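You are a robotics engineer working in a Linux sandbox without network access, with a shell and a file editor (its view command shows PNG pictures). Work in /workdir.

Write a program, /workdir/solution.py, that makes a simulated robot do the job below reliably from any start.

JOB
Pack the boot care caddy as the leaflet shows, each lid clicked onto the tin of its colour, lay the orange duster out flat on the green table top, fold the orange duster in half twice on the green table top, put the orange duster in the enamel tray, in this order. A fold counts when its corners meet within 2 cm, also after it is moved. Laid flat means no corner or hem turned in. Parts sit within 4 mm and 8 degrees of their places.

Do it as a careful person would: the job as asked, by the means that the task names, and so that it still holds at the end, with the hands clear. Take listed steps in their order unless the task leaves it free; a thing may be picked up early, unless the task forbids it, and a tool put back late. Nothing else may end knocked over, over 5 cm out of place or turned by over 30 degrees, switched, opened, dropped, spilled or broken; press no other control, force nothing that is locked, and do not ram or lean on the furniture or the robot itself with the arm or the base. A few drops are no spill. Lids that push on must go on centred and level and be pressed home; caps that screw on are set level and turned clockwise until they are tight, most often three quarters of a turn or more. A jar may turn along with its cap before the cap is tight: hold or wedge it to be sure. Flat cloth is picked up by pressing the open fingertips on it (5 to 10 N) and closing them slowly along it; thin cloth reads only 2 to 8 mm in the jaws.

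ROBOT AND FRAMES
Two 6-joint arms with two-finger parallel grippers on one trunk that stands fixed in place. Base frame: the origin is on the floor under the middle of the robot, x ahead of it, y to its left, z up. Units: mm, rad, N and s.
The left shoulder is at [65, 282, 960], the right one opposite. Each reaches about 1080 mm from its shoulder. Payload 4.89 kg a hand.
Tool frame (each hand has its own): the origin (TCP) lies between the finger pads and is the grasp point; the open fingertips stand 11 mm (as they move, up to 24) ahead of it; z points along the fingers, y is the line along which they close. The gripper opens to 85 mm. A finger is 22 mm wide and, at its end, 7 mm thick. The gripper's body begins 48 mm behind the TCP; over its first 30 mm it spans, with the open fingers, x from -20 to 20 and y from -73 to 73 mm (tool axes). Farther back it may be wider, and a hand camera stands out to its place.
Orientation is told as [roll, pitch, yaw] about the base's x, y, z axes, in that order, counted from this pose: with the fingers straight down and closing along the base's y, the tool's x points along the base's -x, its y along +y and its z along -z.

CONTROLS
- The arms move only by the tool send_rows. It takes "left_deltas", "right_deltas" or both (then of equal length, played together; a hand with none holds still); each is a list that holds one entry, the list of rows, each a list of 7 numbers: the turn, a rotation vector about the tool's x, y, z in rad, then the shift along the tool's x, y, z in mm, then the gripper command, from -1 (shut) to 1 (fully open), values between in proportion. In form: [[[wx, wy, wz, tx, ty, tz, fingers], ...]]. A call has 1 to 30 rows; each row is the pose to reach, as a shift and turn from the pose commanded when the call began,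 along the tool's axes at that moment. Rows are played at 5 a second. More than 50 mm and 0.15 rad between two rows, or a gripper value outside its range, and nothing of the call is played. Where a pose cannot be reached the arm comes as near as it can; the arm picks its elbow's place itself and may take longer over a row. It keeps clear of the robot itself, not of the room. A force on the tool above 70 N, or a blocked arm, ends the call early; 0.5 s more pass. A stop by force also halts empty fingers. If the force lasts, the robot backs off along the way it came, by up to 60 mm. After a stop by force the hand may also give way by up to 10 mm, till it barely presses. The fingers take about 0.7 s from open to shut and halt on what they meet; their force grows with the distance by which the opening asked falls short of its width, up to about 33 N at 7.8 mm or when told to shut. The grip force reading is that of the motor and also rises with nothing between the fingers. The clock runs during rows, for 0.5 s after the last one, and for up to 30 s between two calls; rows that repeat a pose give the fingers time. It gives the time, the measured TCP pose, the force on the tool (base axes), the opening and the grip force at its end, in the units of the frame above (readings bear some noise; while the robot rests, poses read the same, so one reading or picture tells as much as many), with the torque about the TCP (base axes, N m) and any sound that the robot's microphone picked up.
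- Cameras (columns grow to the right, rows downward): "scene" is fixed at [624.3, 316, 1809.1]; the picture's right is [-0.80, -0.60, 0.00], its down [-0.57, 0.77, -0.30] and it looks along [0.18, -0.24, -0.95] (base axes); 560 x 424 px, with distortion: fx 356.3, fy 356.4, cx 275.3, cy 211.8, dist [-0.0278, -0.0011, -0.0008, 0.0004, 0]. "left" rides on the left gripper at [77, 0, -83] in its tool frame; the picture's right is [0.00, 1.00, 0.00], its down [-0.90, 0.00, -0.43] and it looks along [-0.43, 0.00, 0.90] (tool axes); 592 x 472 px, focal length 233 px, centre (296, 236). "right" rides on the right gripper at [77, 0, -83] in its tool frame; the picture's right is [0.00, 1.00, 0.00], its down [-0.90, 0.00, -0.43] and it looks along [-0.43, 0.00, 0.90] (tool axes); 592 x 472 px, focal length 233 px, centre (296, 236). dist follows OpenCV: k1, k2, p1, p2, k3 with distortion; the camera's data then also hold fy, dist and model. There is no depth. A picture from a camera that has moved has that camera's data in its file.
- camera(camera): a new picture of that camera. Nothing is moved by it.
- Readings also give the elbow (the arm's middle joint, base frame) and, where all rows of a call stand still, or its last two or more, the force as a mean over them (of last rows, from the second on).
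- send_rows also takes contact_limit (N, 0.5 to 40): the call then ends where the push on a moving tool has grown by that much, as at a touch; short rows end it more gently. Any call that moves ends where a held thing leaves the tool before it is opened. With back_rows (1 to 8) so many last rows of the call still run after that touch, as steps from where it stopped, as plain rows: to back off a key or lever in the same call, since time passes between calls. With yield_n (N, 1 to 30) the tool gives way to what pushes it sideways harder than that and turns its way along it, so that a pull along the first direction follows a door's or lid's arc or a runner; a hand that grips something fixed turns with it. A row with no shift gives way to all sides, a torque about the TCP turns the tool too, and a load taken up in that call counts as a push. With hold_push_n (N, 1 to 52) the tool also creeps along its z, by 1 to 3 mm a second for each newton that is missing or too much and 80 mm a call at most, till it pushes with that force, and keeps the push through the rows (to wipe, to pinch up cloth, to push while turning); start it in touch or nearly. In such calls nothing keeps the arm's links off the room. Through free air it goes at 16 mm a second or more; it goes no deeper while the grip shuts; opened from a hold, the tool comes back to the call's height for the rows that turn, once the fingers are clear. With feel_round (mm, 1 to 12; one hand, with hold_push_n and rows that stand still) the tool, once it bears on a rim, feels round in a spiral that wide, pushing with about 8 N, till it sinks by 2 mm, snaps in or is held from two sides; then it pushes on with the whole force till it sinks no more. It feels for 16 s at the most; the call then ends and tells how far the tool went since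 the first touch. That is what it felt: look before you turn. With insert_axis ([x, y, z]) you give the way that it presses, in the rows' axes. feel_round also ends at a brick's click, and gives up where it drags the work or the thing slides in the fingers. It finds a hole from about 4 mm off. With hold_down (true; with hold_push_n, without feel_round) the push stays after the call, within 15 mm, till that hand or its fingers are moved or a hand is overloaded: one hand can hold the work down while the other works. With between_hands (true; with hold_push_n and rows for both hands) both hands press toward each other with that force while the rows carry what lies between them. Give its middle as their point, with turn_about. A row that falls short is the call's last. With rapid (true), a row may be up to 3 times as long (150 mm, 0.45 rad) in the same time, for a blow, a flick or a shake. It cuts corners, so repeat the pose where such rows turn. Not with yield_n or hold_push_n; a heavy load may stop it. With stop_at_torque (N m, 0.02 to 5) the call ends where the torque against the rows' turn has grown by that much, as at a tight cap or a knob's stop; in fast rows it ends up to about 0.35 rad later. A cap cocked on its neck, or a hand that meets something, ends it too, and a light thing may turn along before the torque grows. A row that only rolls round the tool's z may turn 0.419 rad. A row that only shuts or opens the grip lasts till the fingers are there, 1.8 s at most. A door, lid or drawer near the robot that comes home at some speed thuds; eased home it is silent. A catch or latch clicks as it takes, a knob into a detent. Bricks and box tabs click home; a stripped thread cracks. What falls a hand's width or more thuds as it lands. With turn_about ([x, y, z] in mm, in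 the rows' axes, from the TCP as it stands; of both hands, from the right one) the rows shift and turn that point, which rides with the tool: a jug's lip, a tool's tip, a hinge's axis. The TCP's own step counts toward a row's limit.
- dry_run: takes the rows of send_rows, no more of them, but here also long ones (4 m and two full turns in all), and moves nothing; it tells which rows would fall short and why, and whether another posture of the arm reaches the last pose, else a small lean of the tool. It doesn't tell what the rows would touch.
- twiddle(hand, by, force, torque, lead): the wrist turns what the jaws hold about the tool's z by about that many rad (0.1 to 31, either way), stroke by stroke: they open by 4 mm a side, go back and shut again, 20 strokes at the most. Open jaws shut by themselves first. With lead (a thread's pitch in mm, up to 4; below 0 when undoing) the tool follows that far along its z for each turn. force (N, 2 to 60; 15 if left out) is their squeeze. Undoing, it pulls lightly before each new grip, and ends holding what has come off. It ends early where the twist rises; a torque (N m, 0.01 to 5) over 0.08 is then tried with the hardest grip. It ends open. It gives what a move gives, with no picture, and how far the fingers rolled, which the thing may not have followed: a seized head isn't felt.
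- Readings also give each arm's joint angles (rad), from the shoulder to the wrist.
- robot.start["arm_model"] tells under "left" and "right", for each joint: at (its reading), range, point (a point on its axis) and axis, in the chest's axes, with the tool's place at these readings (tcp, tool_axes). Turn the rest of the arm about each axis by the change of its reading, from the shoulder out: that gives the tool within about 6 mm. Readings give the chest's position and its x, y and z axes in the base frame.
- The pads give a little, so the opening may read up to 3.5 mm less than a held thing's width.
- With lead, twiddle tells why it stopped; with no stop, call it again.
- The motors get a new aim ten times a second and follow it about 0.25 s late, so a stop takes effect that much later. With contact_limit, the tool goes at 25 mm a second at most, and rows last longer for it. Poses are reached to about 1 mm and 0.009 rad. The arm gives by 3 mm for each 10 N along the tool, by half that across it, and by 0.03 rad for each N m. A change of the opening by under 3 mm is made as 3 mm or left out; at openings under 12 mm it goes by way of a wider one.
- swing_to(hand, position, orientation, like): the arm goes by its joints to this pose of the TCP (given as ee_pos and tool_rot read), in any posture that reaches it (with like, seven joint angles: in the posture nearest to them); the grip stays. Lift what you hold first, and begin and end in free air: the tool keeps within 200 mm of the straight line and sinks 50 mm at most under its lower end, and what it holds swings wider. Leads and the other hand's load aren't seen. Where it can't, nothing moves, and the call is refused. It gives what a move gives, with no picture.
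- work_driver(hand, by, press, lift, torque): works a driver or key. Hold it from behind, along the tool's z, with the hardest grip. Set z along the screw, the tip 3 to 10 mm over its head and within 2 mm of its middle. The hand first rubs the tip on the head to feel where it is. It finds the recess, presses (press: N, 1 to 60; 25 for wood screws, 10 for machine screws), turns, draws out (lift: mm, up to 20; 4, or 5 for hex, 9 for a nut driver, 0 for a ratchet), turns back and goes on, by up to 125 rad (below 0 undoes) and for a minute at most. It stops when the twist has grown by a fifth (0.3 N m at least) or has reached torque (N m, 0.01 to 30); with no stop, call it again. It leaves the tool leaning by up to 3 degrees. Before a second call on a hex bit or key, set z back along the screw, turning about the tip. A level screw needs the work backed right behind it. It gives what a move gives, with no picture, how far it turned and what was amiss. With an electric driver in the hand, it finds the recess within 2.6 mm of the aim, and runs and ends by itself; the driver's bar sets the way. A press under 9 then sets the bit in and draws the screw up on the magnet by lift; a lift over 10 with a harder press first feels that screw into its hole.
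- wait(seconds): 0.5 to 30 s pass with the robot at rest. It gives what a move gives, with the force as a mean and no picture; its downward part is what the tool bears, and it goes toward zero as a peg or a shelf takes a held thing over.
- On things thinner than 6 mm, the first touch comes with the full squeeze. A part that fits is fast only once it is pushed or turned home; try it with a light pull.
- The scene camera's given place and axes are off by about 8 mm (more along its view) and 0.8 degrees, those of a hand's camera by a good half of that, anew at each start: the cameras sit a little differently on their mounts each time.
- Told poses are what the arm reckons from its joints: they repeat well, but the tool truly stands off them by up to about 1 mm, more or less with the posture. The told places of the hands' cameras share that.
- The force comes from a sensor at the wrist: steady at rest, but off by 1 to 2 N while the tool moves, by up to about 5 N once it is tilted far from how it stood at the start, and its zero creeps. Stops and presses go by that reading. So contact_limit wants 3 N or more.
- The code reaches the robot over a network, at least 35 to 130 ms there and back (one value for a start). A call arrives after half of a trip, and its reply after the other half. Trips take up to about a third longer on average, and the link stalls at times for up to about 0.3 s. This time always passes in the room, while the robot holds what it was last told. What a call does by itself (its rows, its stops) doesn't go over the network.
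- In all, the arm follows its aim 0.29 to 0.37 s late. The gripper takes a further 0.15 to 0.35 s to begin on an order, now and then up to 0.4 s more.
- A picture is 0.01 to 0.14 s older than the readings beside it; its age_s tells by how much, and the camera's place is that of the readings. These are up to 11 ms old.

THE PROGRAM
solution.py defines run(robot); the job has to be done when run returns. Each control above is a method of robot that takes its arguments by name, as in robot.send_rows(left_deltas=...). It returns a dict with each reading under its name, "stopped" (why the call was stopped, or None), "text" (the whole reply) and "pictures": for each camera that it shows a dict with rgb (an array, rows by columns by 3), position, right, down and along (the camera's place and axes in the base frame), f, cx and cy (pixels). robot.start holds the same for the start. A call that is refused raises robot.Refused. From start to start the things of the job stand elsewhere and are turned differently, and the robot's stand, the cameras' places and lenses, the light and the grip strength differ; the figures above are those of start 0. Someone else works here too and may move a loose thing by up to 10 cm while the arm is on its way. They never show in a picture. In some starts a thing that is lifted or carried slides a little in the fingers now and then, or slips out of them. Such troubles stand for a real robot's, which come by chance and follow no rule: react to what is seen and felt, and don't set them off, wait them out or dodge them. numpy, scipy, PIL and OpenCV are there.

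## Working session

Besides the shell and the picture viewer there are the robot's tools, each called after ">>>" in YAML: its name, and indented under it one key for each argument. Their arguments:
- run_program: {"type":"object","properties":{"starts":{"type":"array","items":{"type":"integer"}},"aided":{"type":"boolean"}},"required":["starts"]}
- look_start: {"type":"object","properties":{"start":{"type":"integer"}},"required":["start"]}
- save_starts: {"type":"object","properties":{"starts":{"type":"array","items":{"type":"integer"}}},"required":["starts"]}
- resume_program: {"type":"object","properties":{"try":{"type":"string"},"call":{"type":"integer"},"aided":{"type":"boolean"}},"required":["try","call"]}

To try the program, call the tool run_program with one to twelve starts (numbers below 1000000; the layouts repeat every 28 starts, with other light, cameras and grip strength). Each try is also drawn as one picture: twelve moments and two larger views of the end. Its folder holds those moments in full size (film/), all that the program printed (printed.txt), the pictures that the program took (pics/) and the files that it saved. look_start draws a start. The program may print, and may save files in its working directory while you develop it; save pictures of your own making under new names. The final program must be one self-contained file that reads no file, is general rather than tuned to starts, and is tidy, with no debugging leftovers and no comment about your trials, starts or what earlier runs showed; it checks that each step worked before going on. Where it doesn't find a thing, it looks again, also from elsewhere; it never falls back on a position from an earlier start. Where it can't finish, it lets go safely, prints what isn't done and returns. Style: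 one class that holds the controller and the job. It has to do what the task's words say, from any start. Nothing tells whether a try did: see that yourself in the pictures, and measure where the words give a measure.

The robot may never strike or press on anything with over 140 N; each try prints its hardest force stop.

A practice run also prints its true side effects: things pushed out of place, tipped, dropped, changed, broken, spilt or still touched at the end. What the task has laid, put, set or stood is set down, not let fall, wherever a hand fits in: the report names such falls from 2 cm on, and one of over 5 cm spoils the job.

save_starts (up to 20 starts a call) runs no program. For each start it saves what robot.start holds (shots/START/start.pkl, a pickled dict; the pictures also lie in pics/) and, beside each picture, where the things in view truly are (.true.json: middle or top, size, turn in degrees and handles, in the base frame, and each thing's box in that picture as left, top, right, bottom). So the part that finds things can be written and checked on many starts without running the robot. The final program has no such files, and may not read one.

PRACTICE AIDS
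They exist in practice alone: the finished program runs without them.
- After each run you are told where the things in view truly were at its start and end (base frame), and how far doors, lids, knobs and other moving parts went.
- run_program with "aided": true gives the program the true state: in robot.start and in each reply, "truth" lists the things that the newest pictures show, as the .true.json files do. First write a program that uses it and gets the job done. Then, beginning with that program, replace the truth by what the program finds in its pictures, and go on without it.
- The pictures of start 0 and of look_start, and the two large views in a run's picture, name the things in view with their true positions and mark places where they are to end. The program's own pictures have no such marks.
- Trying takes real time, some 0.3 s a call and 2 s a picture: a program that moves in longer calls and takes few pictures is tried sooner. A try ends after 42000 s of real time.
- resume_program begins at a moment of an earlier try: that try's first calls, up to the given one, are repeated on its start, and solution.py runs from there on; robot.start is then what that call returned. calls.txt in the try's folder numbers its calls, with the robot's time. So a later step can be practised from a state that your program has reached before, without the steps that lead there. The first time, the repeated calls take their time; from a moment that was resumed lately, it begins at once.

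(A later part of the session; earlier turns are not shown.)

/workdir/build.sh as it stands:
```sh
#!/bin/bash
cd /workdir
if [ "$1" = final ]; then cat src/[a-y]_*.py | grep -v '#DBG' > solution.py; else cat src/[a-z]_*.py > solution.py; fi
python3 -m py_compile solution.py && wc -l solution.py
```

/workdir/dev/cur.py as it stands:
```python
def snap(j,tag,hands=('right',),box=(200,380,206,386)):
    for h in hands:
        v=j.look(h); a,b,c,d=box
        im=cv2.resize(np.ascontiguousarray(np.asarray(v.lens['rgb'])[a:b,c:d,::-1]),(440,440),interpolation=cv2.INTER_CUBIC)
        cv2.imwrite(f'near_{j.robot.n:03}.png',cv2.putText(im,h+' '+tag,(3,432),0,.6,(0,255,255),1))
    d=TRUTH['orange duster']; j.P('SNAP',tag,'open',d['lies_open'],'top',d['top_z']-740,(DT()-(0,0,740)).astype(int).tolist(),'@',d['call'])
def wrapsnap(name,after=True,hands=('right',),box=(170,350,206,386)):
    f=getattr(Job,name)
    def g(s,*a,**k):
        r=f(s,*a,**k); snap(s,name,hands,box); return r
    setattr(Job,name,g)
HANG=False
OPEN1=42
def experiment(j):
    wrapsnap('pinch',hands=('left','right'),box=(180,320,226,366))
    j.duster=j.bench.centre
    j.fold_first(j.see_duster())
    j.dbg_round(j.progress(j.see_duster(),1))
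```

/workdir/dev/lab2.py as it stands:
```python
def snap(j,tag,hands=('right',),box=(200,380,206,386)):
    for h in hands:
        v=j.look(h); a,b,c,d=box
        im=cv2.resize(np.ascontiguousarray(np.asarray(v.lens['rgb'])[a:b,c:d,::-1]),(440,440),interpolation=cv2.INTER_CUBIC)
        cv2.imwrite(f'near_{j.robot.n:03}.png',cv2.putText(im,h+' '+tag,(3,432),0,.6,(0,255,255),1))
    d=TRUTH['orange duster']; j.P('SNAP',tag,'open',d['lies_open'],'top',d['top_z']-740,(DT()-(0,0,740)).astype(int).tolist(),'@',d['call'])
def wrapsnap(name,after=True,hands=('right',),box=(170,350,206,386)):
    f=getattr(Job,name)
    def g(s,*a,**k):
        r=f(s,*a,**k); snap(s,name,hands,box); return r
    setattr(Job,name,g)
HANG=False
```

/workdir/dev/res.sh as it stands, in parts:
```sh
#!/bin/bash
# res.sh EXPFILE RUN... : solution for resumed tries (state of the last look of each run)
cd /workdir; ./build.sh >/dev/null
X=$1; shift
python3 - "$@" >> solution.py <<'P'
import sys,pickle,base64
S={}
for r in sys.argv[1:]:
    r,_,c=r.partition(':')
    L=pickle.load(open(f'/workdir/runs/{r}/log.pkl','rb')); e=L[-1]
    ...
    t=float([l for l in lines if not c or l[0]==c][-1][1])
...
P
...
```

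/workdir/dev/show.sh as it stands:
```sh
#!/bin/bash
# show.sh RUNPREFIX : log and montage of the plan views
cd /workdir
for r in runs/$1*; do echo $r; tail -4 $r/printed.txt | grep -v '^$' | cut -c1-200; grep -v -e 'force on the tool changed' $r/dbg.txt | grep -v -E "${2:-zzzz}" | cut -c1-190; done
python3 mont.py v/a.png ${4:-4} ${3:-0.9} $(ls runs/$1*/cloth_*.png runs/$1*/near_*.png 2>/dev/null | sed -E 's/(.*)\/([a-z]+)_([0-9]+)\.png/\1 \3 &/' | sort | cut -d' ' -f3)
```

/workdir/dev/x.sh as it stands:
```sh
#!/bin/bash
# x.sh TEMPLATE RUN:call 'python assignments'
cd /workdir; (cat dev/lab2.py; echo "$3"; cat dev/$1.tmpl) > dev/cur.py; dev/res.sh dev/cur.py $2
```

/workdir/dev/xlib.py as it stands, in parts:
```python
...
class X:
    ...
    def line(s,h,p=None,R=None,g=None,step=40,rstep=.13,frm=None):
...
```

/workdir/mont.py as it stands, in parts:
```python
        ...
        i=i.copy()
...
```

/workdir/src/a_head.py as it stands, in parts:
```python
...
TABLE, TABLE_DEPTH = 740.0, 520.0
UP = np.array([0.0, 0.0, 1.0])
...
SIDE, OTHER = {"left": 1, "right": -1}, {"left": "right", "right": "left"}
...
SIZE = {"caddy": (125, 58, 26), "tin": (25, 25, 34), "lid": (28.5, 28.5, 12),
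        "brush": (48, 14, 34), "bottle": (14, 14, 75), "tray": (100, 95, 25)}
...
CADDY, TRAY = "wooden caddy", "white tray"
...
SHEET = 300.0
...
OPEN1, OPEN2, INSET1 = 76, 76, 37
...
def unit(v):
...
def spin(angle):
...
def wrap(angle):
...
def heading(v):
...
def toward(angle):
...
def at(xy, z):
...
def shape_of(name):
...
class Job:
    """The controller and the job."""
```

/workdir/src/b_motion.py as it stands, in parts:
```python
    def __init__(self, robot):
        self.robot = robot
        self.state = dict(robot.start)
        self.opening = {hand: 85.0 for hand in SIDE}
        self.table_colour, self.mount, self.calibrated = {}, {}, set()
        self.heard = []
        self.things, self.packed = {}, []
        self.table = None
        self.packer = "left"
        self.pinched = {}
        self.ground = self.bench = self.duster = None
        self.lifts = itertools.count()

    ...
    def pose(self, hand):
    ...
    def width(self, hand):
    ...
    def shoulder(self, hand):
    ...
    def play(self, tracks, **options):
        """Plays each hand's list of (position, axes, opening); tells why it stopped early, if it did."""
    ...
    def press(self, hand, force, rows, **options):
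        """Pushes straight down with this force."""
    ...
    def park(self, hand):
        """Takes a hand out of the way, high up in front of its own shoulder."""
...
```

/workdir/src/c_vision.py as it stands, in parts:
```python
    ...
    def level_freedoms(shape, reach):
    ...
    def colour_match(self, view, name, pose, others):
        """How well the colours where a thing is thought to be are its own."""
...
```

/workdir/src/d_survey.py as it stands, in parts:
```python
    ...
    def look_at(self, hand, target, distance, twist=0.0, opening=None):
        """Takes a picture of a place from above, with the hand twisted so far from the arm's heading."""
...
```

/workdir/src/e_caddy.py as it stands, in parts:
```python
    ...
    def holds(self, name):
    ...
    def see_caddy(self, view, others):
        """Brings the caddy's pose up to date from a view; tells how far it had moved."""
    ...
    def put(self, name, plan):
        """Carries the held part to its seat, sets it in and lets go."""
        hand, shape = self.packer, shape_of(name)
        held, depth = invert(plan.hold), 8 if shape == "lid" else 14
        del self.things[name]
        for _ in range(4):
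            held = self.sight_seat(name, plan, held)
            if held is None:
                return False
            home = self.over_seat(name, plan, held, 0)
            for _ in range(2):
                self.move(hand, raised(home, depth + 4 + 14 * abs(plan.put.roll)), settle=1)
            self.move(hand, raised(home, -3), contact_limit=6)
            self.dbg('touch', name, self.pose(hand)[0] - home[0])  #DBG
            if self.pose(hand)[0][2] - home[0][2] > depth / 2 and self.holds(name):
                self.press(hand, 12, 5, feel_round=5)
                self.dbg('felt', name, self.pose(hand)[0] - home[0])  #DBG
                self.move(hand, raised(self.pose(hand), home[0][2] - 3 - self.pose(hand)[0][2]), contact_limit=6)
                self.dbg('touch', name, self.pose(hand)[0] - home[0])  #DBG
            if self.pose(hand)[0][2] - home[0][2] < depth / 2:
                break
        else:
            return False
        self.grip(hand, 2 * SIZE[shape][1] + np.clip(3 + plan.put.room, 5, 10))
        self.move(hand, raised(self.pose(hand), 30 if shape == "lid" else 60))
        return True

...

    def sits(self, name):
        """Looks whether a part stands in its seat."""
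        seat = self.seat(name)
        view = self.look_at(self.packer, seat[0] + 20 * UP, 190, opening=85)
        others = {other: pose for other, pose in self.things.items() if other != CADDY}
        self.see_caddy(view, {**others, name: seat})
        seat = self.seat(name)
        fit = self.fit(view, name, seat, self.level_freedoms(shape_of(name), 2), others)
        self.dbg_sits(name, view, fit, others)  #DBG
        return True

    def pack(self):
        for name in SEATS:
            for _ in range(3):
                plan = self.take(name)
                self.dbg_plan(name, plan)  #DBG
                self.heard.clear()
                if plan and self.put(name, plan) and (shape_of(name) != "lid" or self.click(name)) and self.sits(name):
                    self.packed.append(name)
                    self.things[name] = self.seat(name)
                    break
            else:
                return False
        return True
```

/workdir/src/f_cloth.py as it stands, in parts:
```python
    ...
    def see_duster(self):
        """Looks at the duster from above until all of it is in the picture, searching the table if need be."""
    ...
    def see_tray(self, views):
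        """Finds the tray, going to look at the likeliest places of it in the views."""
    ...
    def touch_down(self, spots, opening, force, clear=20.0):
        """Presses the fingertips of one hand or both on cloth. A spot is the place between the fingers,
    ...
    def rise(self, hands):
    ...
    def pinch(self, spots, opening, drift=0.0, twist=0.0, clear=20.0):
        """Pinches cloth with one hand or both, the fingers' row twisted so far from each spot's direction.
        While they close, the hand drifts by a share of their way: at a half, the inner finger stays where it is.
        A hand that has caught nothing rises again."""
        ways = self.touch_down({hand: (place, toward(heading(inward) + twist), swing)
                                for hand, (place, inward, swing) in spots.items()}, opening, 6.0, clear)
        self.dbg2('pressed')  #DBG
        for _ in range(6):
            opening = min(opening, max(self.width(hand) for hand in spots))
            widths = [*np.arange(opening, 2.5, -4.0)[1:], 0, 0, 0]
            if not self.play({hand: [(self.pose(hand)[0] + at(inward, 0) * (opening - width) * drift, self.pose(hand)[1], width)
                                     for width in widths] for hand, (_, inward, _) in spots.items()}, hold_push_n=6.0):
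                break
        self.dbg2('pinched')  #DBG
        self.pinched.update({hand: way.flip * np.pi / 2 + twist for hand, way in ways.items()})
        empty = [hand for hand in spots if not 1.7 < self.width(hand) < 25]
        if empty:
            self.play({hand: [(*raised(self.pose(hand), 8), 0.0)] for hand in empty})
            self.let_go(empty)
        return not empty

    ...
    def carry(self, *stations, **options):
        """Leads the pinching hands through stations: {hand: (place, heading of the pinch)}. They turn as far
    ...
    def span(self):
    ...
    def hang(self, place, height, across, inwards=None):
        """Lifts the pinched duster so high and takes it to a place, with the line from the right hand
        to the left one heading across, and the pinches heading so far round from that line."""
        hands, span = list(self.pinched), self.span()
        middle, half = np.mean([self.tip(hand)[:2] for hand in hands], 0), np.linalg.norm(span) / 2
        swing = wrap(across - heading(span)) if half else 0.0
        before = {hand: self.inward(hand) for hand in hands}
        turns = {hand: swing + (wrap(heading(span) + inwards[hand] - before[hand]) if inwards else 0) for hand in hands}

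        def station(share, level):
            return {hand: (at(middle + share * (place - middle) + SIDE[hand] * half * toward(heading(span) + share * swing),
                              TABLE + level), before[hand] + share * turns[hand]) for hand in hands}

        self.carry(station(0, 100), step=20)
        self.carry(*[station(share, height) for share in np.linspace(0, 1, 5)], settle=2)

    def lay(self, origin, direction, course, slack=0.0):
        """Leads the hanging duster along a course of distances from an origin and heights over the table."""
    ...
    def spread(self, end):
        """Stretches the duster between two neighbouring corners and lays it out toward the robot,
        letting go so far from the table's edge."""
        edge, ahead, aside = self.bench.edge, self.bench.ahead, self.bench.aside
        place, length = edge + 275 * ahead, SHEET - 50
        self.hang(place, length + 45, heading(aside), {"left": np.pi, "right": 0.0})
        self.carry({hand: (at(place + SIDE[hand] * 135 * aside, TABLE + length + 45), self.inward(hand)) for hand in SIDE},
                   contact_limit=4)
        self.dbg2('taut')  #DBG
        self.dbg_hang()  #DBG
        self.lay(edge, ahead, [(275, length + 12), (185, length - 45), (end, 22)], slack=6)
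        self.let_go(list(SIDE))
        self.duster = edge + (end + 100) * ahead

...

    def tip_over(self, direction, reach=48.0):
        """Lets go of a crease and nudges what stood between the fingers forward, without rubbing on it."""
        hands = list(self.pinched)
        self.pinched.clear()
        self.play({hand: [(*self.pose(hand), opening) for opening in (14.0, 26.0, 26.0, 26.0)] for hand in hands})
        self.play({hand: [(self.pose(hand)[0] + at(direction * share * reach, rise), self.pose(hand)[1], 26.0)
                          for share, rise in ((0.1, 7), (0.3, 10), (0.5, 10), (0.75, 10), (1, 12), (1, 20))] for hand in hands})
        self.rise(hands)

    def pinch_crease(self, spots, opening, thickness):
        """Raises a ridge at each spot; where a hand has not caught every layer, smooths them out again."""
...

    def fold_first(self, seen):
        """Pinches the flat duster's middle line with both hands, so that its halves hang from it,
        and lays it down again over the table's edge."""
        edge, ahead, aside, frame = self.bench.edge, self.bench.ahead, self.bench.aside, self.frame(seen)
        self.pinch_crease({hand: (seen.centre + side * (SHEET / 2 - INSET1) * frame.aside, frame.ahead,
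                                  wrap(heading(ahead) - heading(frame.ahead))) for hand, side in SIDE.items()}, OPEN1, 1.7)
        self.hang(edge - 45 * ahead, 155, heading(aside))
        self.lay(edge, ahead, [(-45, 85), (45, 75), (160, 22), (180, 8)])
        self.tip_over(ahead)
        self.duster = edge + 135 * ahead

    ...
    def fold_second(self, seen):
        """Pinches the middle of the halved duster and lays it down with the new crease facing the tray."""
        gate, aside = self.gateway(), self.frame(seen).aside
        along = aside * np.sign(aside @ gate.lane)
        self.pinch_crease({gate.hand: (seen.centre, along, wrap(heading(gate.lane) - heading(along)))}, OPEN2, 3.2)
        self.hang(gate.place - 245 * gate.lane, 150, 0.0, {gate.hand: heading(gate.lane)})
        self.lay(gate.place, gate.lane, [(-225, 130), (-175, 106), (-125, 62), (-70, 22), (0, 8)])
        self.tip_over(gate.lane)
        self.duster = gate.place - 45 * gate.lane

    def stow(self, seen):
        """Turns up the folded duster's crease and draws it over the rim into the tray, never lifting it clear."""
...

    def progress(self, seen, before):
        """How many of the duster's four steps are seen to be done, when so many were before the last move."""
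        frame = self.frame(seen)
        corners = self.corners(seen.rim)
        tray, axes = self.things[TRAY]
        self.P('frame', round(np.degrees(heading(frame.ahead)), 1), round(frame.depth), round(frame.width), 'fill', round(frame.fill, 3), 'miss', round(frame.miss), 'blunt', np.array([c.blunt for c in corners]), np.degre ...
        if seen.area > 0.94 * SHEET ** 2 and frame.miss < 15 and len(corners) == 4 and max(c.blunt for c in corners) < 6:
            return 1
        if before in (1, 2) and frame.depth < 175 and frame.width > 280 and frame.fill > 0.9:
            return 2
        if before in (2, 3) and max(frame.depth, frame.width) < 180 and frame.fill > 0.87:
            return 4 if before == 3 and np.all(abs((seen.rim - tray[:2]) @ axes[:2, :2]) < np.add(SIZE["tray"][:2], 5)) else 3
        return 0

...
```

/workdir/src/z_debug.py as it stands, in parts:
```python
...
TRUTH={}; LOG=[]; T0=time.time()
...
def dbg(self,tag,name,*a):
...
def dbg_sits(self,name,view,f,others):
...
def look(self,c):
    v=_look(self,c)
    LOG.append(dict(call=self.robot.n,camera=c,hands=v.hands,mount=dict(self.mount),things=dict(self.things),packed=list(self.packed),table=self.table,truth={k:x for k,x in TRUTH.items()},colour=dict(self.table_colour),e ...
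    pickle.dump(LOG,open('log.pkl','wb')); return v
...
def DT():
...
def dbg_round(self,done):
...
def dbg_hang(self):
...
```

View /workdir/v/a.png

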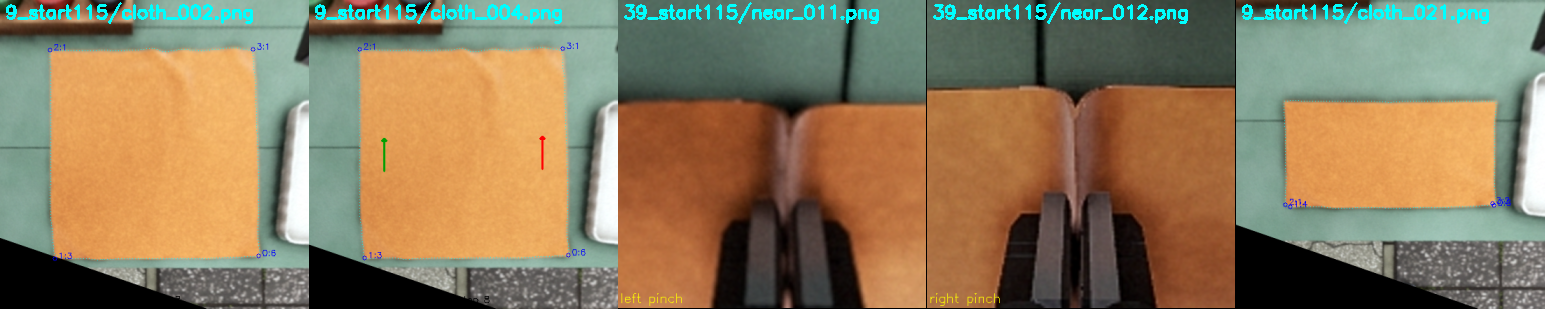

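```bash
cd /workdir && python3 - <<'E'
s=open('src/f_cloth.py').read()
s=s.replace('''        self.hang(gate.place - 245 * gate.lane, 150, 0.0, {gate.hand: heading(gate.lane)})
        self.lay(gate.place, gate.lane, [(-225, 130), (-175, 106), (-125, 62), (-70, 22), (0, 8)])
''','''        e = 0.43 * (76 - OPEN2)
        self.hang(gate.place - 255 * gate.lane, 150 + e, 0.0, {gate.hand: heading(gate.lane)})
        self.dbg_hang()  #DBG
        self.lay(gate.place, gate.lane, [(-245, 128 + e), (-175, 106 + e), (-125, 62 + e), (-65, 22), (e, 8)])
        self.dbg_hang()  #DBG
''')
s=s.replace("""        self.hang(edge - 45 * ahead, 155, heading(aside))
        self.lay(edge, ahead, [(-45, 85), (45, 75), (160, 22), (180, 8)])
        self.tip_over(ahead)
""","""        self.hang(edge - 45 * ahead, 170, heading(aside))
        self.lay(edge, ahead, [(-45, 95), (45, 85), (170, 22), (200, 6)])
        self.tip_over(ahead, 36)
""")
s=s.replace("self.tip_over(gate.lane)","self.tip_over(gate.lane, 48)").replace("direction, reach=48.0)","direction, reach)")
open('src/f_cloth.py','w').write(s)
E
sed -i 's/^OPEN1, OPEN2, INSET1 = .*/OPEN1, OPEN2, INSET1 = 42, 76, 37/' src/a_head.py
cat > dev/x16.tmpl <<'E'
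def spreadof(j,tag):
    j.look('right'); c=DT(); u=-j.bench.aside
    j.P(tag,'along',((c[:,:2]-c[3,:2])@u).round(),'across',((c[:,:2]-c[3,:2])@(-u[1],u[0])).round(),'z',c[:,2]-740,'max',round(np.linalg.norm(c[:,None]-c,axis=-1).max()),'top',TRUTH['orange duster']['top_z']-740,'w',j.width('right'))
def experiment(j):
    Job.dbg_hang=lambda s:spreadof(s,'hang')
    j.fold_second(j.see_duster())
    s=j.see_duster(); j.dbg_round(j.progress(s,2))
    j.stow(s)
    s=j.see_duster(); j.dbg_round(j.progress(s,3))
E
dev/x.sh x16 039_start115 'OPEN2=76'; tail -1 runs/039_start115/calls.txt
```

```text
283 550.4 s camera
```

>>> resume_program:
  try: "039_start115"
  call: 283
  aided: true

```text
start 115: the program ran to its end; ended at 629 s after 37 calls; force stops 0; side effects: none; picture: runs/040_start115/film.png
truly, at the start (base frame, mm): boot care caddy middle [936.0, 190.0, 753.0], turned 76.0 degrees; black polish tin middle [743.0, 296.0, 757.0], turned -90.0 degrees; red polish tin middle [744.0, 192.0, 757.0], turned -102.0 degrees; green polish tin middle [711.0, 374.0, 757.0], turned -86.0 degrees; black shoe brush middle [812.0, 224.0, 757.0], turned -83.0 degrees; yellow shoe brush middle [817.0, 342.0, 757.0], turned -87.0 degrees; leather oil bottle middle [828.0, -19.0, 777.0], turned 43.0 degrees; black tin lid middle [785.0, 71.0, 746.0], turned -173.0 degrees; red tin lid middle [631.0, 355.0, 746.0], turned 164.0 degrees; green tin lid middle [669.0, 270.0, 746.0], turned 100.0 degrees; orange duster middle [950.0, -360.0, 761.0], its own corners [[1054.0, -294.0, 753.0], [1027.0, -343.0, 751.0], [846.0, -359.0, 741.0], [910.0, -263.0, 745.0]], 28% lying open; green table top top [850.0, -260.0, 740.0], turned -90.0 degrees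; tray top [717.0, -239.0, 744.0], turned -96.0 degrees; enamel tray middle [717.0, -239.0, 752.0], turned -96.0 degrees; roller wing nut middle [790.0, -725.0, 883.0], turned -90.0 degrees; end collar middle [790.0, -725.0, 866.0], turned -90.0 degrees
truly, at the end (base frame, mm): boot care caddy middle [982.0, 196.0, 753.0], turned 90.0 degrees; black polish tin middle [961.0, 104.0, 769.0], turned -85.0 degrees; red polish tin middle [959.0, 173.0, 769.0], turned -83.0 degrees; green polish tin middle [960.0, 240.0, 769.0], turned -92.0 degrees; black shoe brush middle [1016.0, 136.0, 769.0], turned 90.0 degrees; yellow shoe brush middle [1016.0, 260.0, 769.0], turned -89.0 degrees; leather oil bottle middle [960.0, 300.0, 789.0], turned 133.0 degrees; black tin lid middle [961.0, 104.0, 783.0], turned -155.0 degrees; red tin lid middle [959.0, 173.0, 783.0], turned -165.0 degrees; green tin lid middle [960.0, 240.0, 783.0], turned 142.0 degrees; orange duster middle [717.0, -232.0, 748.0], its own corners [[647.0, -162.0, 748.0], [660.0, -154.0, 751.0], [660.0, -147.0, 746.0], [666.0, -149.0, 745.0]], 27% lying open; green table top top [850.0, -260.0, 740.0], turned -90.0 degrees; tray top [717.0, -239.0, 744.0], turned -96.0 degrees; enamel tray middle [717.0, -239.0, 752.0], turned -96.0 degrees
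```

```bash
cd /workdir && dev/x.sh x16 039_start115 'OPEN2=44'
```

```text
(no output)
```

>>> resume_program:
  try: "039_start115"
  call: 283
  aided: true

```text
start 115: the program ran to its end; ended at 627 s after 37 calls; force stops 0; side effects: none; picture: runs/041_start115/film.png
truly, at the start (base frame, mm): boot care caddy middle [936.0, 190.0, 753.0], turned 76.0 degrees; black polish tin middle [743.0, 296.0, 757.0], turned -90.0 degrees; red polish tin middle [744.0, 192.0, 757.0], turned -102.0 degrees; green polish tin middle [711.0, 374.0, 757.0], turned -86.0 degrees; black shoe brush middle [812.0, 224.0, 757.0], turned -83.0 degrees; yellow shoe brush middle [817.0, 342.0, 757.0], turned -87.0 degrees; leather oil bottle middle [828.0, -19.0, 777.0], turned 43.0 degrees; black tin lid middle [785.0, 71.0, 746.0], turned -173.0 degrees; red tin lid middle [631.0, 355.0, 746.0], turned 164.0 degrees; green tin lid middle [669.0, 270.0, 746.0], turned 100.0 degrees; orange duster middle [950.0, -360.0, 761.0], its own corners [[1054.0, -294.0, 753.0], [1027.0, -343.0, 751.0], [846.0, -359.0, 741.0], [910.0, -263.0, 745.0]], 28% lying open; green table top top [850.0, -260.0, 740.0], turned -90.0 degrees; tray top [717.0, -239.0, 744.0], turned -96.0 degrees; enamel tray middle [717.0, -239.0, 752.0], turned -96.0 degrees; roller wing nut middle [790.0, -725.0, 883.0], turned -90.0 degrees; end collar middle [790.0, -725.0, 866.0], turned -90.0 degrees
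truly, at the end (base frame, mm): boot care caddy middle [982.0, 196.0, 753.0], turned 90.0 degrees; black polish tin middle [961.0, 104.0, 769.0], turned -85.0 degrees; red polish tin middle [959.0, 173.0, 769.0], turned -83.0 degrees; green polish tin middle [960.0, 240.0, 769.0], turned -92.0 degrees; black shoe brush middle [1016.0, 136.0, 769.0], turned 90.0 degrees; yellow shoe brush middle [1016.0, 260.0, 769.0], turned -89.0 degrees; leather oil bottle middle [960.0, 300.0, 789.0], turned 133.0 degrees; black tin lid middle [961.0, 104.0, 783.0], turned -155.0 degrees; red tin lid middle [959.0, 173.0, 783.0], turned -165.0 degrees; green tin lid middle [960.0, 240.0, 783.0], turned 142.0 degrees; orange duster middle [715.0, -231.0, 749.0], its own corners [[646.0, -161.0, 748.0], [659.0, -153.0, 751.0], [659.0, -148.0, 748.0], [662.0, -150.0, 746.0]], 27% lying open; green table top top [850.0, -260.0, 740.0], turned -90.0 degrees; tray top [717.0, -239.0, 744.0], turned -96.0 degrees; enamel tray middle [717.0, -239.0, 752.0], turned -96.0 degrees
```

```bash
cd /workdir; dev/show.sh '04[01]' 'pressed|laid|stance|CLOTH|TRAY' 0.6 6
```

```text
runs/040_start115
 10 t=575 r=230 pinched right tip [714.9  43.  740.8] F [0.2 1.3 4.9] w 4.3 |
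 13 t=580 r=261 hang along [ -3. -19. -16.   0.] across [-22. -13.  -7.   0.] z [29. 29. 18. 21.] max 24 top 185.0 w 4.3
 15 t=583 r=287 hang along [21.  2. -2.  0.] across [-21.  -6.  -7.   0.] z [5. 7. 2. 1.] max 30 top 38.0 w 4.3
 21 t=596 r=316 frame -2.9 166 156 fill 0.931 miss 13 blunt [2.8 2.9 3.2 0.2] [ 91.  91.  87. 123.]
 21 t=596 r=316 ROUND done 3 open 0.27 top 22.0 pairs [ 7.  7. 10. 22. 26. 29.]
 29 t=612 r=370 pinched right tip [734.9 -42.4 742. ] F [ 0.2 -0.8  5.4] w 6.8 |
 37 t=629 r=432 frame -8.8 175 158 fill 0.909 miss 16 blunt [5.  4.4 2.2 1.1 1. ] [ 90.  88.  88. 110. 129.]
 37 t=629 r=432 ROUND done 4 open 0.27 top 27.0 pairs [ 6.  9. 10. 16. 20. 23.]
runs/041_start115
 10 t=573 r=79 pinched right tip [714.7  43.4 740.8] F [0.7 1.1 7.2] w 4.3 |
 13 t=577 r=108 hang along [ 13. -14. -12.   0.] across [-15.  -0.  -2.   0.] z [28. 27. 17. 22.] max 31 top 181.0 w 4.3
 15 t=581 r=135 hang along [16.  0. -5.  0.] across [-16.  -1.  -1.   0.] z [5. 8. 2. 1.] max 26 top 26.0 w 4.3
 21 t=594 r=168 frame -3.5 167 157 fill 0.939 miss 14 blunt [3.  2.8 2.7 0.4] [ 93.  94.  88. 128.]
 21 t=594 r=168 ROUND done 3 open 0.27 top 21.0 pairs [ 4.  7.  8. 22. 24. 26.]
 29 t=610 r=228 pinched right tip [735.1 -42.7 741.7] F [-0.4 -0.7  7.1] w 6.8 |
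 37 t=627 r=296 frame -8.4 175 159 fill 0.914 miss 16 blunt [3.9 3.3 2.6 0.9 0.4] [ 92.  95.  84. 113. 129.]
 37 t=627 r=296 ROUND done 4 open 0.27 top 27.0 pairs [ 4.  6.  7. 16. 18. 20.]
```

View /workdir/v/a.png

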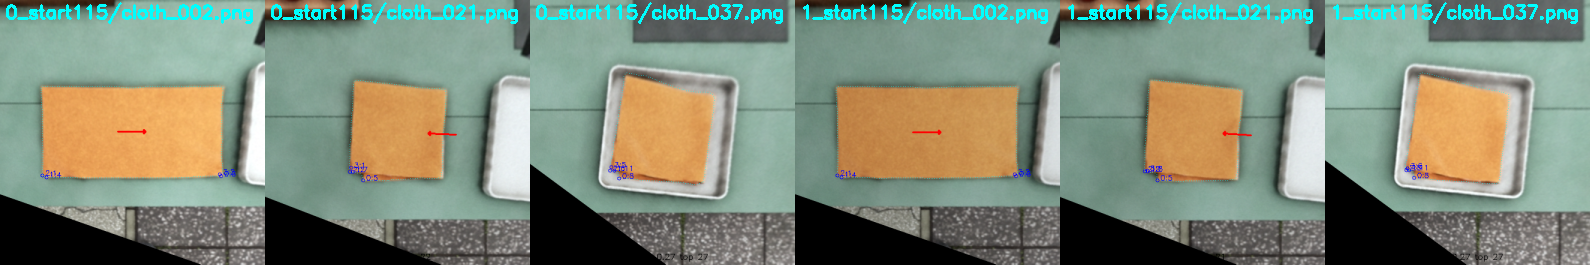

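```bash
cd /workdir && python3 - <<'E'
s=open('src/f_cloth.py').read()
a=s.index("    def fold_first(self, seen):"); b=s.index("    def progress(self")
s=s[:a]+'''    def fold(self, spots):
        """Lifts the duster by a crease, so that its halves hang from it, and draws it back
        over the table's edge, which combs them even."""
        edge, ahead, aside = self.bench.edge, self.bench.ahead, self.bench.aside
        self.hang(edge - 40 * ahead, 170, heading(aside), {hand: heading(ahead) - heading(self.span() * 0 + aside) * (len(spots) - 1) for hand in spots})
        self.dbg_hang()  #DBG
        self.lay(edge, ahead, [(-40, 35), (20, 30), (120, 15), (205, 6)])
        self.dbg_hang()  #DBG
        self.tip_over(ahead, 38)
        self.duster = edge + 145 * ahead

    def fold_first(self, seen):
        frame = self.frame(seen)
        spots = {hand: (seen.centre + side * (SHEET / 2 - INSET1) * frame.aside, frame.ahead,
                        wrap(heading(self.bench.ahead) - heading(frame.ahead))) for hand, side in SIDE.items()}
        self.pinch_crease(spots, OPEN1, 1.7)
        self.fold(spots)

    def tray_hand(self):
        """The hand nearer to the tray; the other one is taken out of its way."""
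        hand = min(SIDE, key=lambda hand: np.linalg.norm(self.things[TRAY][0] - self.shoulder(hand)))
        self.park(OTHER[hand])
        return hand

    def fold_second(self, seen):
        hand = self.tray_hand()
        along = -SIDE[hand] * self.frame(seen).aside
        spots = {hand: (seen.centre, along, wrap(heading(self.bench.ahead) - heading(along)))}
        self.pinch_crease(spots, OPEN2, 3.2)
        self.fold(spots)
        self.crease = self.bench.ahead

    def gateway(self):
        """The way from the bench into the tray: the middle of the rim, the direction there,
        and the place and direction in which the folded duster waits before it."""
        tray, axes = self.things[TRAY]
        along = self.bench.aside * np.sign((tray[:2] - self.bench.centre) @ self.bench.aside)
        half, into = max(((SIZE["tray"][k], sign * axes[:2, k]) for k in (0, 1) for sign in (-1, 1)),
                         key=lambda way: way[1] @ along)
        rim, lane = tray[:2] - half * into, unit(into + along)
        place = rim - 150 * lane
        place += self.bench.ahead * max(100 - (place - self.bench.edge) @ self.bench.ahead, 0)
        return SimpleNamespace(rim=rim, into=into, half=half, lane=lane, place=place)

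    def steer(self, hand, start, row, goal, swing):
        """Slides and turns the folded duster under the open fingertips."""
        self.touch_down({hand: (start, row, swing)}, 85.0, 5.0)
        position, axes = self.pose(hand)
        offset, count = position - at(start, position[2]), int(max(np.linalg.norm(goal - start) / 12, abs(swing) / 0.1)) + 1
        shares = np.minimum(np.arange(1, count + 3) / count, 1)
        self.play({hand: [(at(start + share * (goal - start), position[2]) + spin(share * swing) @ offset,
                           spin(share * swing) @ axes, 85.0) for share in shares]}, hold_push_n=5.0)
        self.rise([hand])
        self.duster, self.crease = goal, toward(heading(self.crease) + swing)

    def stow(self, seen):
        """Turns the folded duster's crease to face the tray. Once it does, turns it up and draws it
        over the rim into the tray, never lifting the duster clear."""
        self.see_tray([])
        hand, gate, frame = self.tray_hand(), self.gateway(), self.frame(seen)
        front = max((frame.ahead, frame.aside, -frame.ahead, -frame.aside), key=lambda axis: axis @ self.crease)
        swing = wrap(heading(gate.lane) - heading(front))
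        if abs(swing) > 0.25 or np.linalg.norm(seen.centre - gate.place) > 35:
            return self.steer(hand, seen.centre, toward(heading(front) + np.pi / 2), gate.place, swing)
        crease = seen.centre + front * np.percentile((seen.rim - seen.centre) @ front, 90)
        if not self.pinch({hand: (crease - 3 * front, -front, wrap(heading(gate.into) - heading(front)))}, 46, 0.5):
            raise RuntimeError("the folded duster was not caught")
        self.carry({hand: (at(crease - 6 * front, TABLE + 30), heading(-front))},
                   {hand: (at(gate.rim - 40 * gate.into, TABLE + 56), heading(-gate.into))}, step=20)
        self.lay(gate.rim, gate.into, [(40, 52), (110, 32), (gate.half + 52, 15)])
        self.tip_over(gate.into, 18)
        self.duster = self.things[TRAY][0][:2]

'''+s[b:]
open('src/f_cloth.py','w').write(s)
s=open('src/b_motion.py').read()
s=s.replace("self.ground = self.bench = self.duster = None","self.ground = self.bench = self.duster = self.crease = None")
open('src/b_motion.py','w').write(s)
s=open('src/z_debug.py').read()
s=s.replace("duster=self.duster,pinched","duster=self.duster,crease=self.crease,pinched")
open('src/z_debug.py','w').write(s)
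E
cat > dev/x16.tmpl <<'E'
def spreadof(j,tag):
    j.look('right'); c=DT(); u=j.bench.ahead
    j.P(tag,'along',((c[:,:2]-c[3,:2])@u).round(),'across',((c[:,:2]-c[3,:2])@(-u[1],u[0])).round(),'z',c[:,2]-740,'max',round(np.linalg.norm(c[:,None]-c,axis=-1).max()),'top',TRUTH['orange duster']['top_z']-740,'w',j.width('right'))
def experiment(j):
    Job.dbg_hang=lambda s:spreadof(s,'hang')
    j.fold_second(j.see_duster())
    s=j.see_duster(); j.dbg_round(j.progress(s,2))
    for _ in range(N):
        j.stow(s)
        s=j.see_duster(); j.dbg_round(j.progress(s,3))
E
dev/x.sh x16 039_start115 'OPEN2=44; N=2'
```

```text
(no output)
```

>>> resume_program:
  try: "039_start115"
  call: 283
  aided: true

```text
start 115: the program ran to its end; ended at 656 s after 47 calls; force stops 0; side effects: none; picture: runs/042_start115/film.png
truly, at the start (base frame, mm): boot care caddy middle [936.0, 190.0, 753.0], turned 76.0 degrees; black polish tin middle [743.0, 296.0, 757.0], turned -90.0 degrees; red polish tin middle [744.0, 192.0, 757.0], turned -102.0 degrees; green polish tin middle [711.0, 374.0, 757.0], turned -86.0 degrees; black shoe brush middle [812.0, 224.0, 757.0], turned -83.0 degrees; yellow shoe brush middle [817.0, 342.0, 757.0], turned -87.0 degrees; leather oil bottle middle [828.0, -19.0, 777.0], turned 43.0 degrees; black tin lid middle [785.0, 71.0, 746.0], turned -173.0 degrees; red tin lid middle [631.0, 355.0, 746.0], turned 164.0 degrees; green tin lid middle [669.0, 270.0, 746.0], turned 100.0 degrees; orange duster middle [950.0, -360.0, 761.0], its own corners [[1054.0, -294.0, 753.0], [1027.0, -343.0, 751.0], [846.0, -359.0, 741.0], [910.0, -263.0, 745.0]], 28% lying open; green table top top [850.0, -260.0, 740.0],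 turned -90.0 degrees; tray top [717.0, -239.0, 744.0], turned -96.0 degrees; enamel tray middle [717.0, -239.0, 752.0], turned -96.0 degrees; roller wing nut middle [790.0, -725.0, 883.0], turned -90.0 degrees; end collar middle [790.0, -725.0, 866.0], turned -90.0 degrees
truly, at the end (base frame, mm): boot care caddy middle [982.0, 196.0, 753.0], turned 90.0 degrees; black polish tin middle [961.0, 104.0, 769.0], turned -85.0 degrees; red polish tin middle [959.0, 173.0, 769.0], turned -83.0 degrees; green polish tin middle [960.0, 240.0, 769.0], turned -92.0 degrees; black shoe brush middle [1016.0, 136.0, 769.0], turned 90.0 degrees; yellow shoe brush middle [1016.0, 260.0, 769.0], turned -89.0 degrees; leather oil bottle middle [960.0, 300.0, 789.0], turned 133.0 degrees; black tin lid middle [961.0, 104.0, 783.0], turned -155.0 degrees; red tin lid middle [959.0, 173.0, 783.0], turned -165.0 degrees; green tin lid middle [960.0, 240.0, 783.0], turned 142.0 degrees; orange duster middle [719.0, -233.0, 748.0], its own corners [[797.0, -166.0, 756.0], [787.0, -169.0, 745.0], [788.0, -165.0, 747.0], [796.0, -168.0, 749.0]], 26% lying open; green table top top [850.0, -260.0, 740.0], turned -90.0 degrees; tray top [717.0, -239.0, 744.0], turned -96.0 degrees; enamel tray middle [717.0, -239.0, 752.0], turned -96.0 degrees
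```

```bash
cd /workdir && dev/x.sh x16 039_start115 'OPEN2=76; N=0'
```

```text
(no output)
```

>>> resume_program:
  try: "039_start115"
  call: 283
  aided: true

```text
start 115: the program ran to its end; ended at 594 s after 19 calls; force stops 0; side effects: none; picture: runs/043_start115/film.png
truly, at the start (base frame, mm): boot care caddy middle [936.0, 190.0, 753.0], turned 76.0 degrees; black polish tin middle [743.0, 296.0, 757.0], turned -90.0 degrees; red polish tin middle [744.0, 192.0, 757.0], turned -102.0 degrees; green polish tin middle [711.0, 374.0, 757.0], turned -86.0 degrees; black shoe brush middle [812.0, 224.0, 757.0], turned -83.0 degrees; yellow shoe brush middle [817.0, 342.0, 757.0], turned -87.0 degrees; leather oil bottle middle [828.0, -19.0, 777.0], turned 43.0 degrees; black tin lid middle [785.0, 71.0, 746.0], turned -173.0 degrees; red tin lid middle [631.0, 355.0, 746.0], turned 164.0 degrees; green tin lid middle [669.0, 270.0, 746.0], turned 100.0 degrees; orange duster middle [950.0, -360.0, 761.0], its own corners [[1054.0, -294.0, 753.0], [1027.0, -343.0, 751.0], [846.0, -359.0, 741.0], [910.0, -263.0, 745.0]], 28% lying open; green table top top [850.0, -260.0, 740.0], turned -90.0 degrees; tray top [717.0, -239.0, 744.0], turned -96.0 degrees; enamel tray middle [717.0, -239.0, 752.0], turned -96.0 degrees; roller wing nut middle [790.0, -725.0, 883.0], turned -90.0 degrees; end collar middle [790.0, -725.0, 866.0], turned -90.0 degrees
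truly, at the end (base frame, mm): boot care caddy middle [982.0, 196.0, 753.0], turned 90.0 degrees; black polish tin middle [961.0, 104.0, 769.0], turned -85.0 degrees; red polish tin middle [959.0, 173.0, 769.0], turned -83.0 degrees; green polish tin middle [960.0, 240.0, 769.0], turned -92.0 degrees; black shoe brush middle [1016.0, 136.0, 769.0], turned 90.0 degrees; yellow shoe brush middle [1016.0, 260.0, 769.0], turned -89.0 degrees; leather oil bottle middle [960.0, 300.0, 789.0], turned 133.0 degrees; black tin lid middle [961.0, 104.0, 783.0], turned -155.0 degrees; red tin lid middle [959.0, 173.0, 783.0], turned -165.0 degrees; green tin lid middle [960.0, 240.0, 783.0], turned 142.0 degrees; orange duster middle [751.0, 47.0, 745.0], its own corners [[684.0, 124.0, 755.0], [682.0, 112.0, 741.0], [678.0, 111.0, 742.0], [677.0, 111.0, 744.0]], 27% lying open; green table top top [850.0, -260.0, 740.0], turned -90.0 degrees; tray top [717.0, -239.0, 744.0], turned -96.0 degrees; enamel tray middle [717.0, -239.0, 752.0], turned -96.0 degrees
```

```bash
cd /workdir; dev/show.sh '04[23]' 'pressed|laid|stance|CLOTH|TRAY' 0.6 6
```

```text
runs/042_start115
  8 t=570 r=74 pinched right tip [715.   43.6 740.7] F [0.8 1.3 5.3] w 4.0 |
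 11 t=576 r=110 hang along [-12.  11.   8.   0.] across [ 7. -6. -2.  0.] z [42. 38. 30. 35.] max 27 top 185.0 w 4.0
 13 t=580 r=142 hang along [1. 2. 0. 0.] across [  5. -10.  -7.   0.] z [11.  1.  3.  5.] max 18 top 26.0 w 4.0
 19 t=593 r=175 frame 1.0 155 161 fill 0.949 miss 9 blunt [2.8 1.9 2.7 2.2] [102.  91.  94.  92.]
 19 t=593 r=175 ROUND done 3 open 0.26 top 18.0 pairs [ 4.  7.  8. 11. 14. 18.]
 31 t=622 r=264 frame 10.2 164 156 fill 0.936 miss 13 blunt [2.6 3.3 2.2 2.1 2.7] [ 93.  91.  91. 111. 115.]
 31 t=622 r=264 ROUND done 3 open 0.27 top 16.0 pairs [ 5.  6.  9. 10. 14. 18.]
 39 t=639 r=331 pinched right tip [752.  -41.8 741.9] F [ 0.7 -0.8  5.3] w 7.2 |
 47 t=656 r=393 frame -2.5 167 162 fill 0.923 miss 12 blunt [3.4 5.1 1.5 2.4] [ 93.  85.  87. 107.]
 47 t=656 r=393 ROUND done 4 open 0.26 top 21.0 pairs [ 5.  7.  9. 10. 13. 15.]
runs/043_start115
  8 t=570 r=66 pinched right tip [715.5  43.5 740.9] F [0.  1.8 6.9] w 4.0 |
 11 t=576 r=115 hang along [-18.  14.  11.   0.] across [14. 10. 10.  0.] z [58. 55. 44. 47.] max 32 top 200.0 w 3.6
 13 t=580 r=156 hang along [6. 4. 0. 0.] across [13.  1.  0.  0.] z [15.  1.  2.  4.] max 19 top 37.0 w 4.0
 19 t=594 r=190 frame 0.0 156 161 fill 0.946 miss 11 blunt [3.7 2.9 4.4 4. ] [104.  88.  91.  98.]
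 19 t=594 r=190 ROUND done 3 open 0.27 top 19.0 pairs [ 2.  4.  6. 18. 19. 19.]
```

View /workdir/v/a.png

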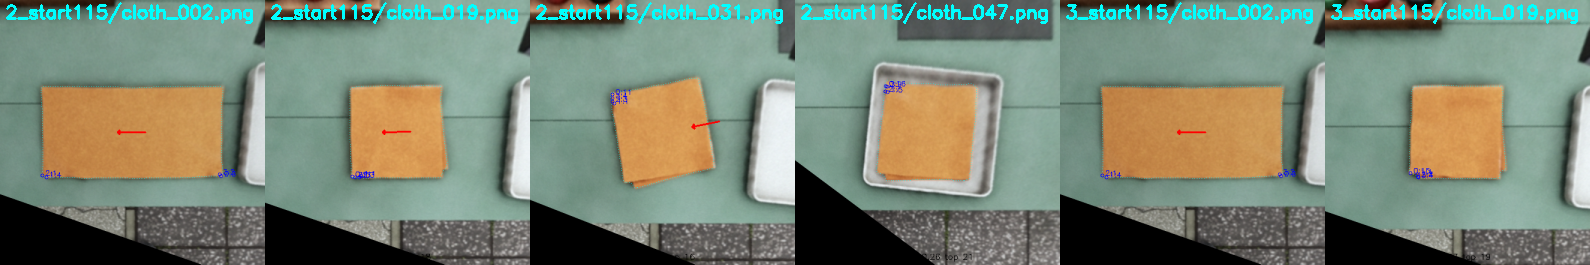

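```bash
cd /workdir && python3 - <<'E'
s=open('src/f_cloth.py').read()
s=s.replace('''        to the left one heading across, and the pinches heading so far round from that line."""''','''        to the left one heading across, and the pinches on these headings."""''')
s=s.replace("wrap(heading(span) + inwards[hand] - before[hand]) if inwards","wrap(inwards[hand] - swing - before[hand]) if inwards")
s=s.replace('''heading(aside), {"left": np.pi, "right": 0.0})''','''heading(aside), {hand: heading(-side * aside) for hand, side in SIDE.items()})''')
s=s.replace("{hand: heading(ahead) - heading(self.span() * 0 + aside) * (len(spots) - 1) for hand in spots})","dict.fromkeys(spots, heading(ahead)))")
s=s.replace('''    def fold(self, spots):
        """Lifts the duster by a crease, so that its halves hang from it, and draws it back
        over the table's edge, which combs them even."""
        edge, ahead, aside = self.bench.edge, self.bench.ahead, self.bench.aside
''','''    def fold(self, places, across, opening, thickness):
        """Lifts the duster by a crease through these places, so that its halves hang from it,
        and draws it back over the table's edge, which combs them even."""
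        edge, ahead, aside = self.bench.edge, self.bench.ahead, self.bench.aside
        spots = {hand: (place, across, wrap(heading(ahead) - heading(across))) for hand, place in places.items()}
        self.pinch_crease(spots, opening, thickness)
''')
s=s.replace("        self.duster = edge + 145 * ahead\n","        self.duster, self.crease = edge + 145 * ahead, ahead\n")
a=s.index("        spots = {hand: (seen.centre + side * (SHEET / 2 - INSET1)"); b=s.index("    def tray_hand(")
s=s[:a]+'''        self.fold({hand: seen.centre + side * (SHEET / 2 - 37) * frame.aside for hand, side in SIDE.items()},
                  frame.ahead, OPEN1, 1.5)

'''+s[b:]
a=s.index("        along = -SIDE[hand] * self.frame(seen).aside"); b=s.index("    def gateway(")
s=s[:a]+'''        self.fold({hand: seen.centre}, -SIDE[hand] * self.frame(seen).aside, OPEN2, 3.2)

'''+s[b:]
s=s.replace("not 1.7 < self.width(hand) < 25","not 1.4 < self.width(hand) < 25")
open('src/f_cloth.py','w').write(s)

s=open('src/e_caddy.py').read()
a=s.index("    def sits(self, name):")
s=s[:a]+'''    def sits(self, name):
        """Looks whether a part stands in its seat, from a second side if the first leaves doubt."""
        others = {other: pose for other, pose in self.things.items() if other != CADDY}
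        for twist in (0.0, 0.9):
            view = self.look_at(self.packer, self.seat(name)[0] + 20 * UP, 190, twist, opening=85)
            self.see_caddy(view, {**others, name: self.seat(name)})
            seat = self.seat(name)
            fit = self.fit(view, name, seat, self.level_freedoms(shape_of(name), 2), others)
            self.dbg_sits(name, view, fit, others)  #DBG
            if (fit and fit.support > (0.5 if shape_of(name) == "bottle" else 0.65) and np.linalg.norm(fit.pose[0] - seat[0]) < 4
                    and self.colour_match(view, name, fit.pose, others) > 0.5):
                return True
        return False

'''+s[s.index("    def pack(self):"):]
s=s.replace('''                self.press(hand, 12, 5, feel_round=5)
''','''                self.press(hand, 10, 3)
                self.dbg('pushed', name, self.pose(hand)[0] - home[0])  #DBG
            if self.pose(hand)[0][2] - home[0][2] > depth / 2 and self.holds(name):
                self.press(hand, 12, 5, feel_round=5)
''')
open('src/e_caddy.py','w').write(s)
E
grep -h SITS runs/008*/dbg.txt | sed -E 's/.*SITS ([a-z]+ [a-z]+) e [0-9.]+ s ([0-9.]+) shown ([0-9.]+) col ([0-9.]+) d \[([^]]*)\].*/\1 \2 \4 \5/' | awk '{d=sqrt($5*$5+$6*$6); k=$1" "$2; if(d>m[k])m[k]=d; if(!(k in s)||$3<s[k])s[k]=$3} END{for(k in m)print k,m[k],s[k]}'; ./build.sh
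```

```text
red tin 1.31529 0.96
green tin 1.48661 0.96
yellow brush 3.20156 0.95
black brush 3.51141 0.79
red lid 1.48661 1.00
green lid 1.43178 1.00
oil bottle 1.11803 0.61
black tin 1.26491 0.96
black lid 1.52315 1.00
1806 solution.py
```

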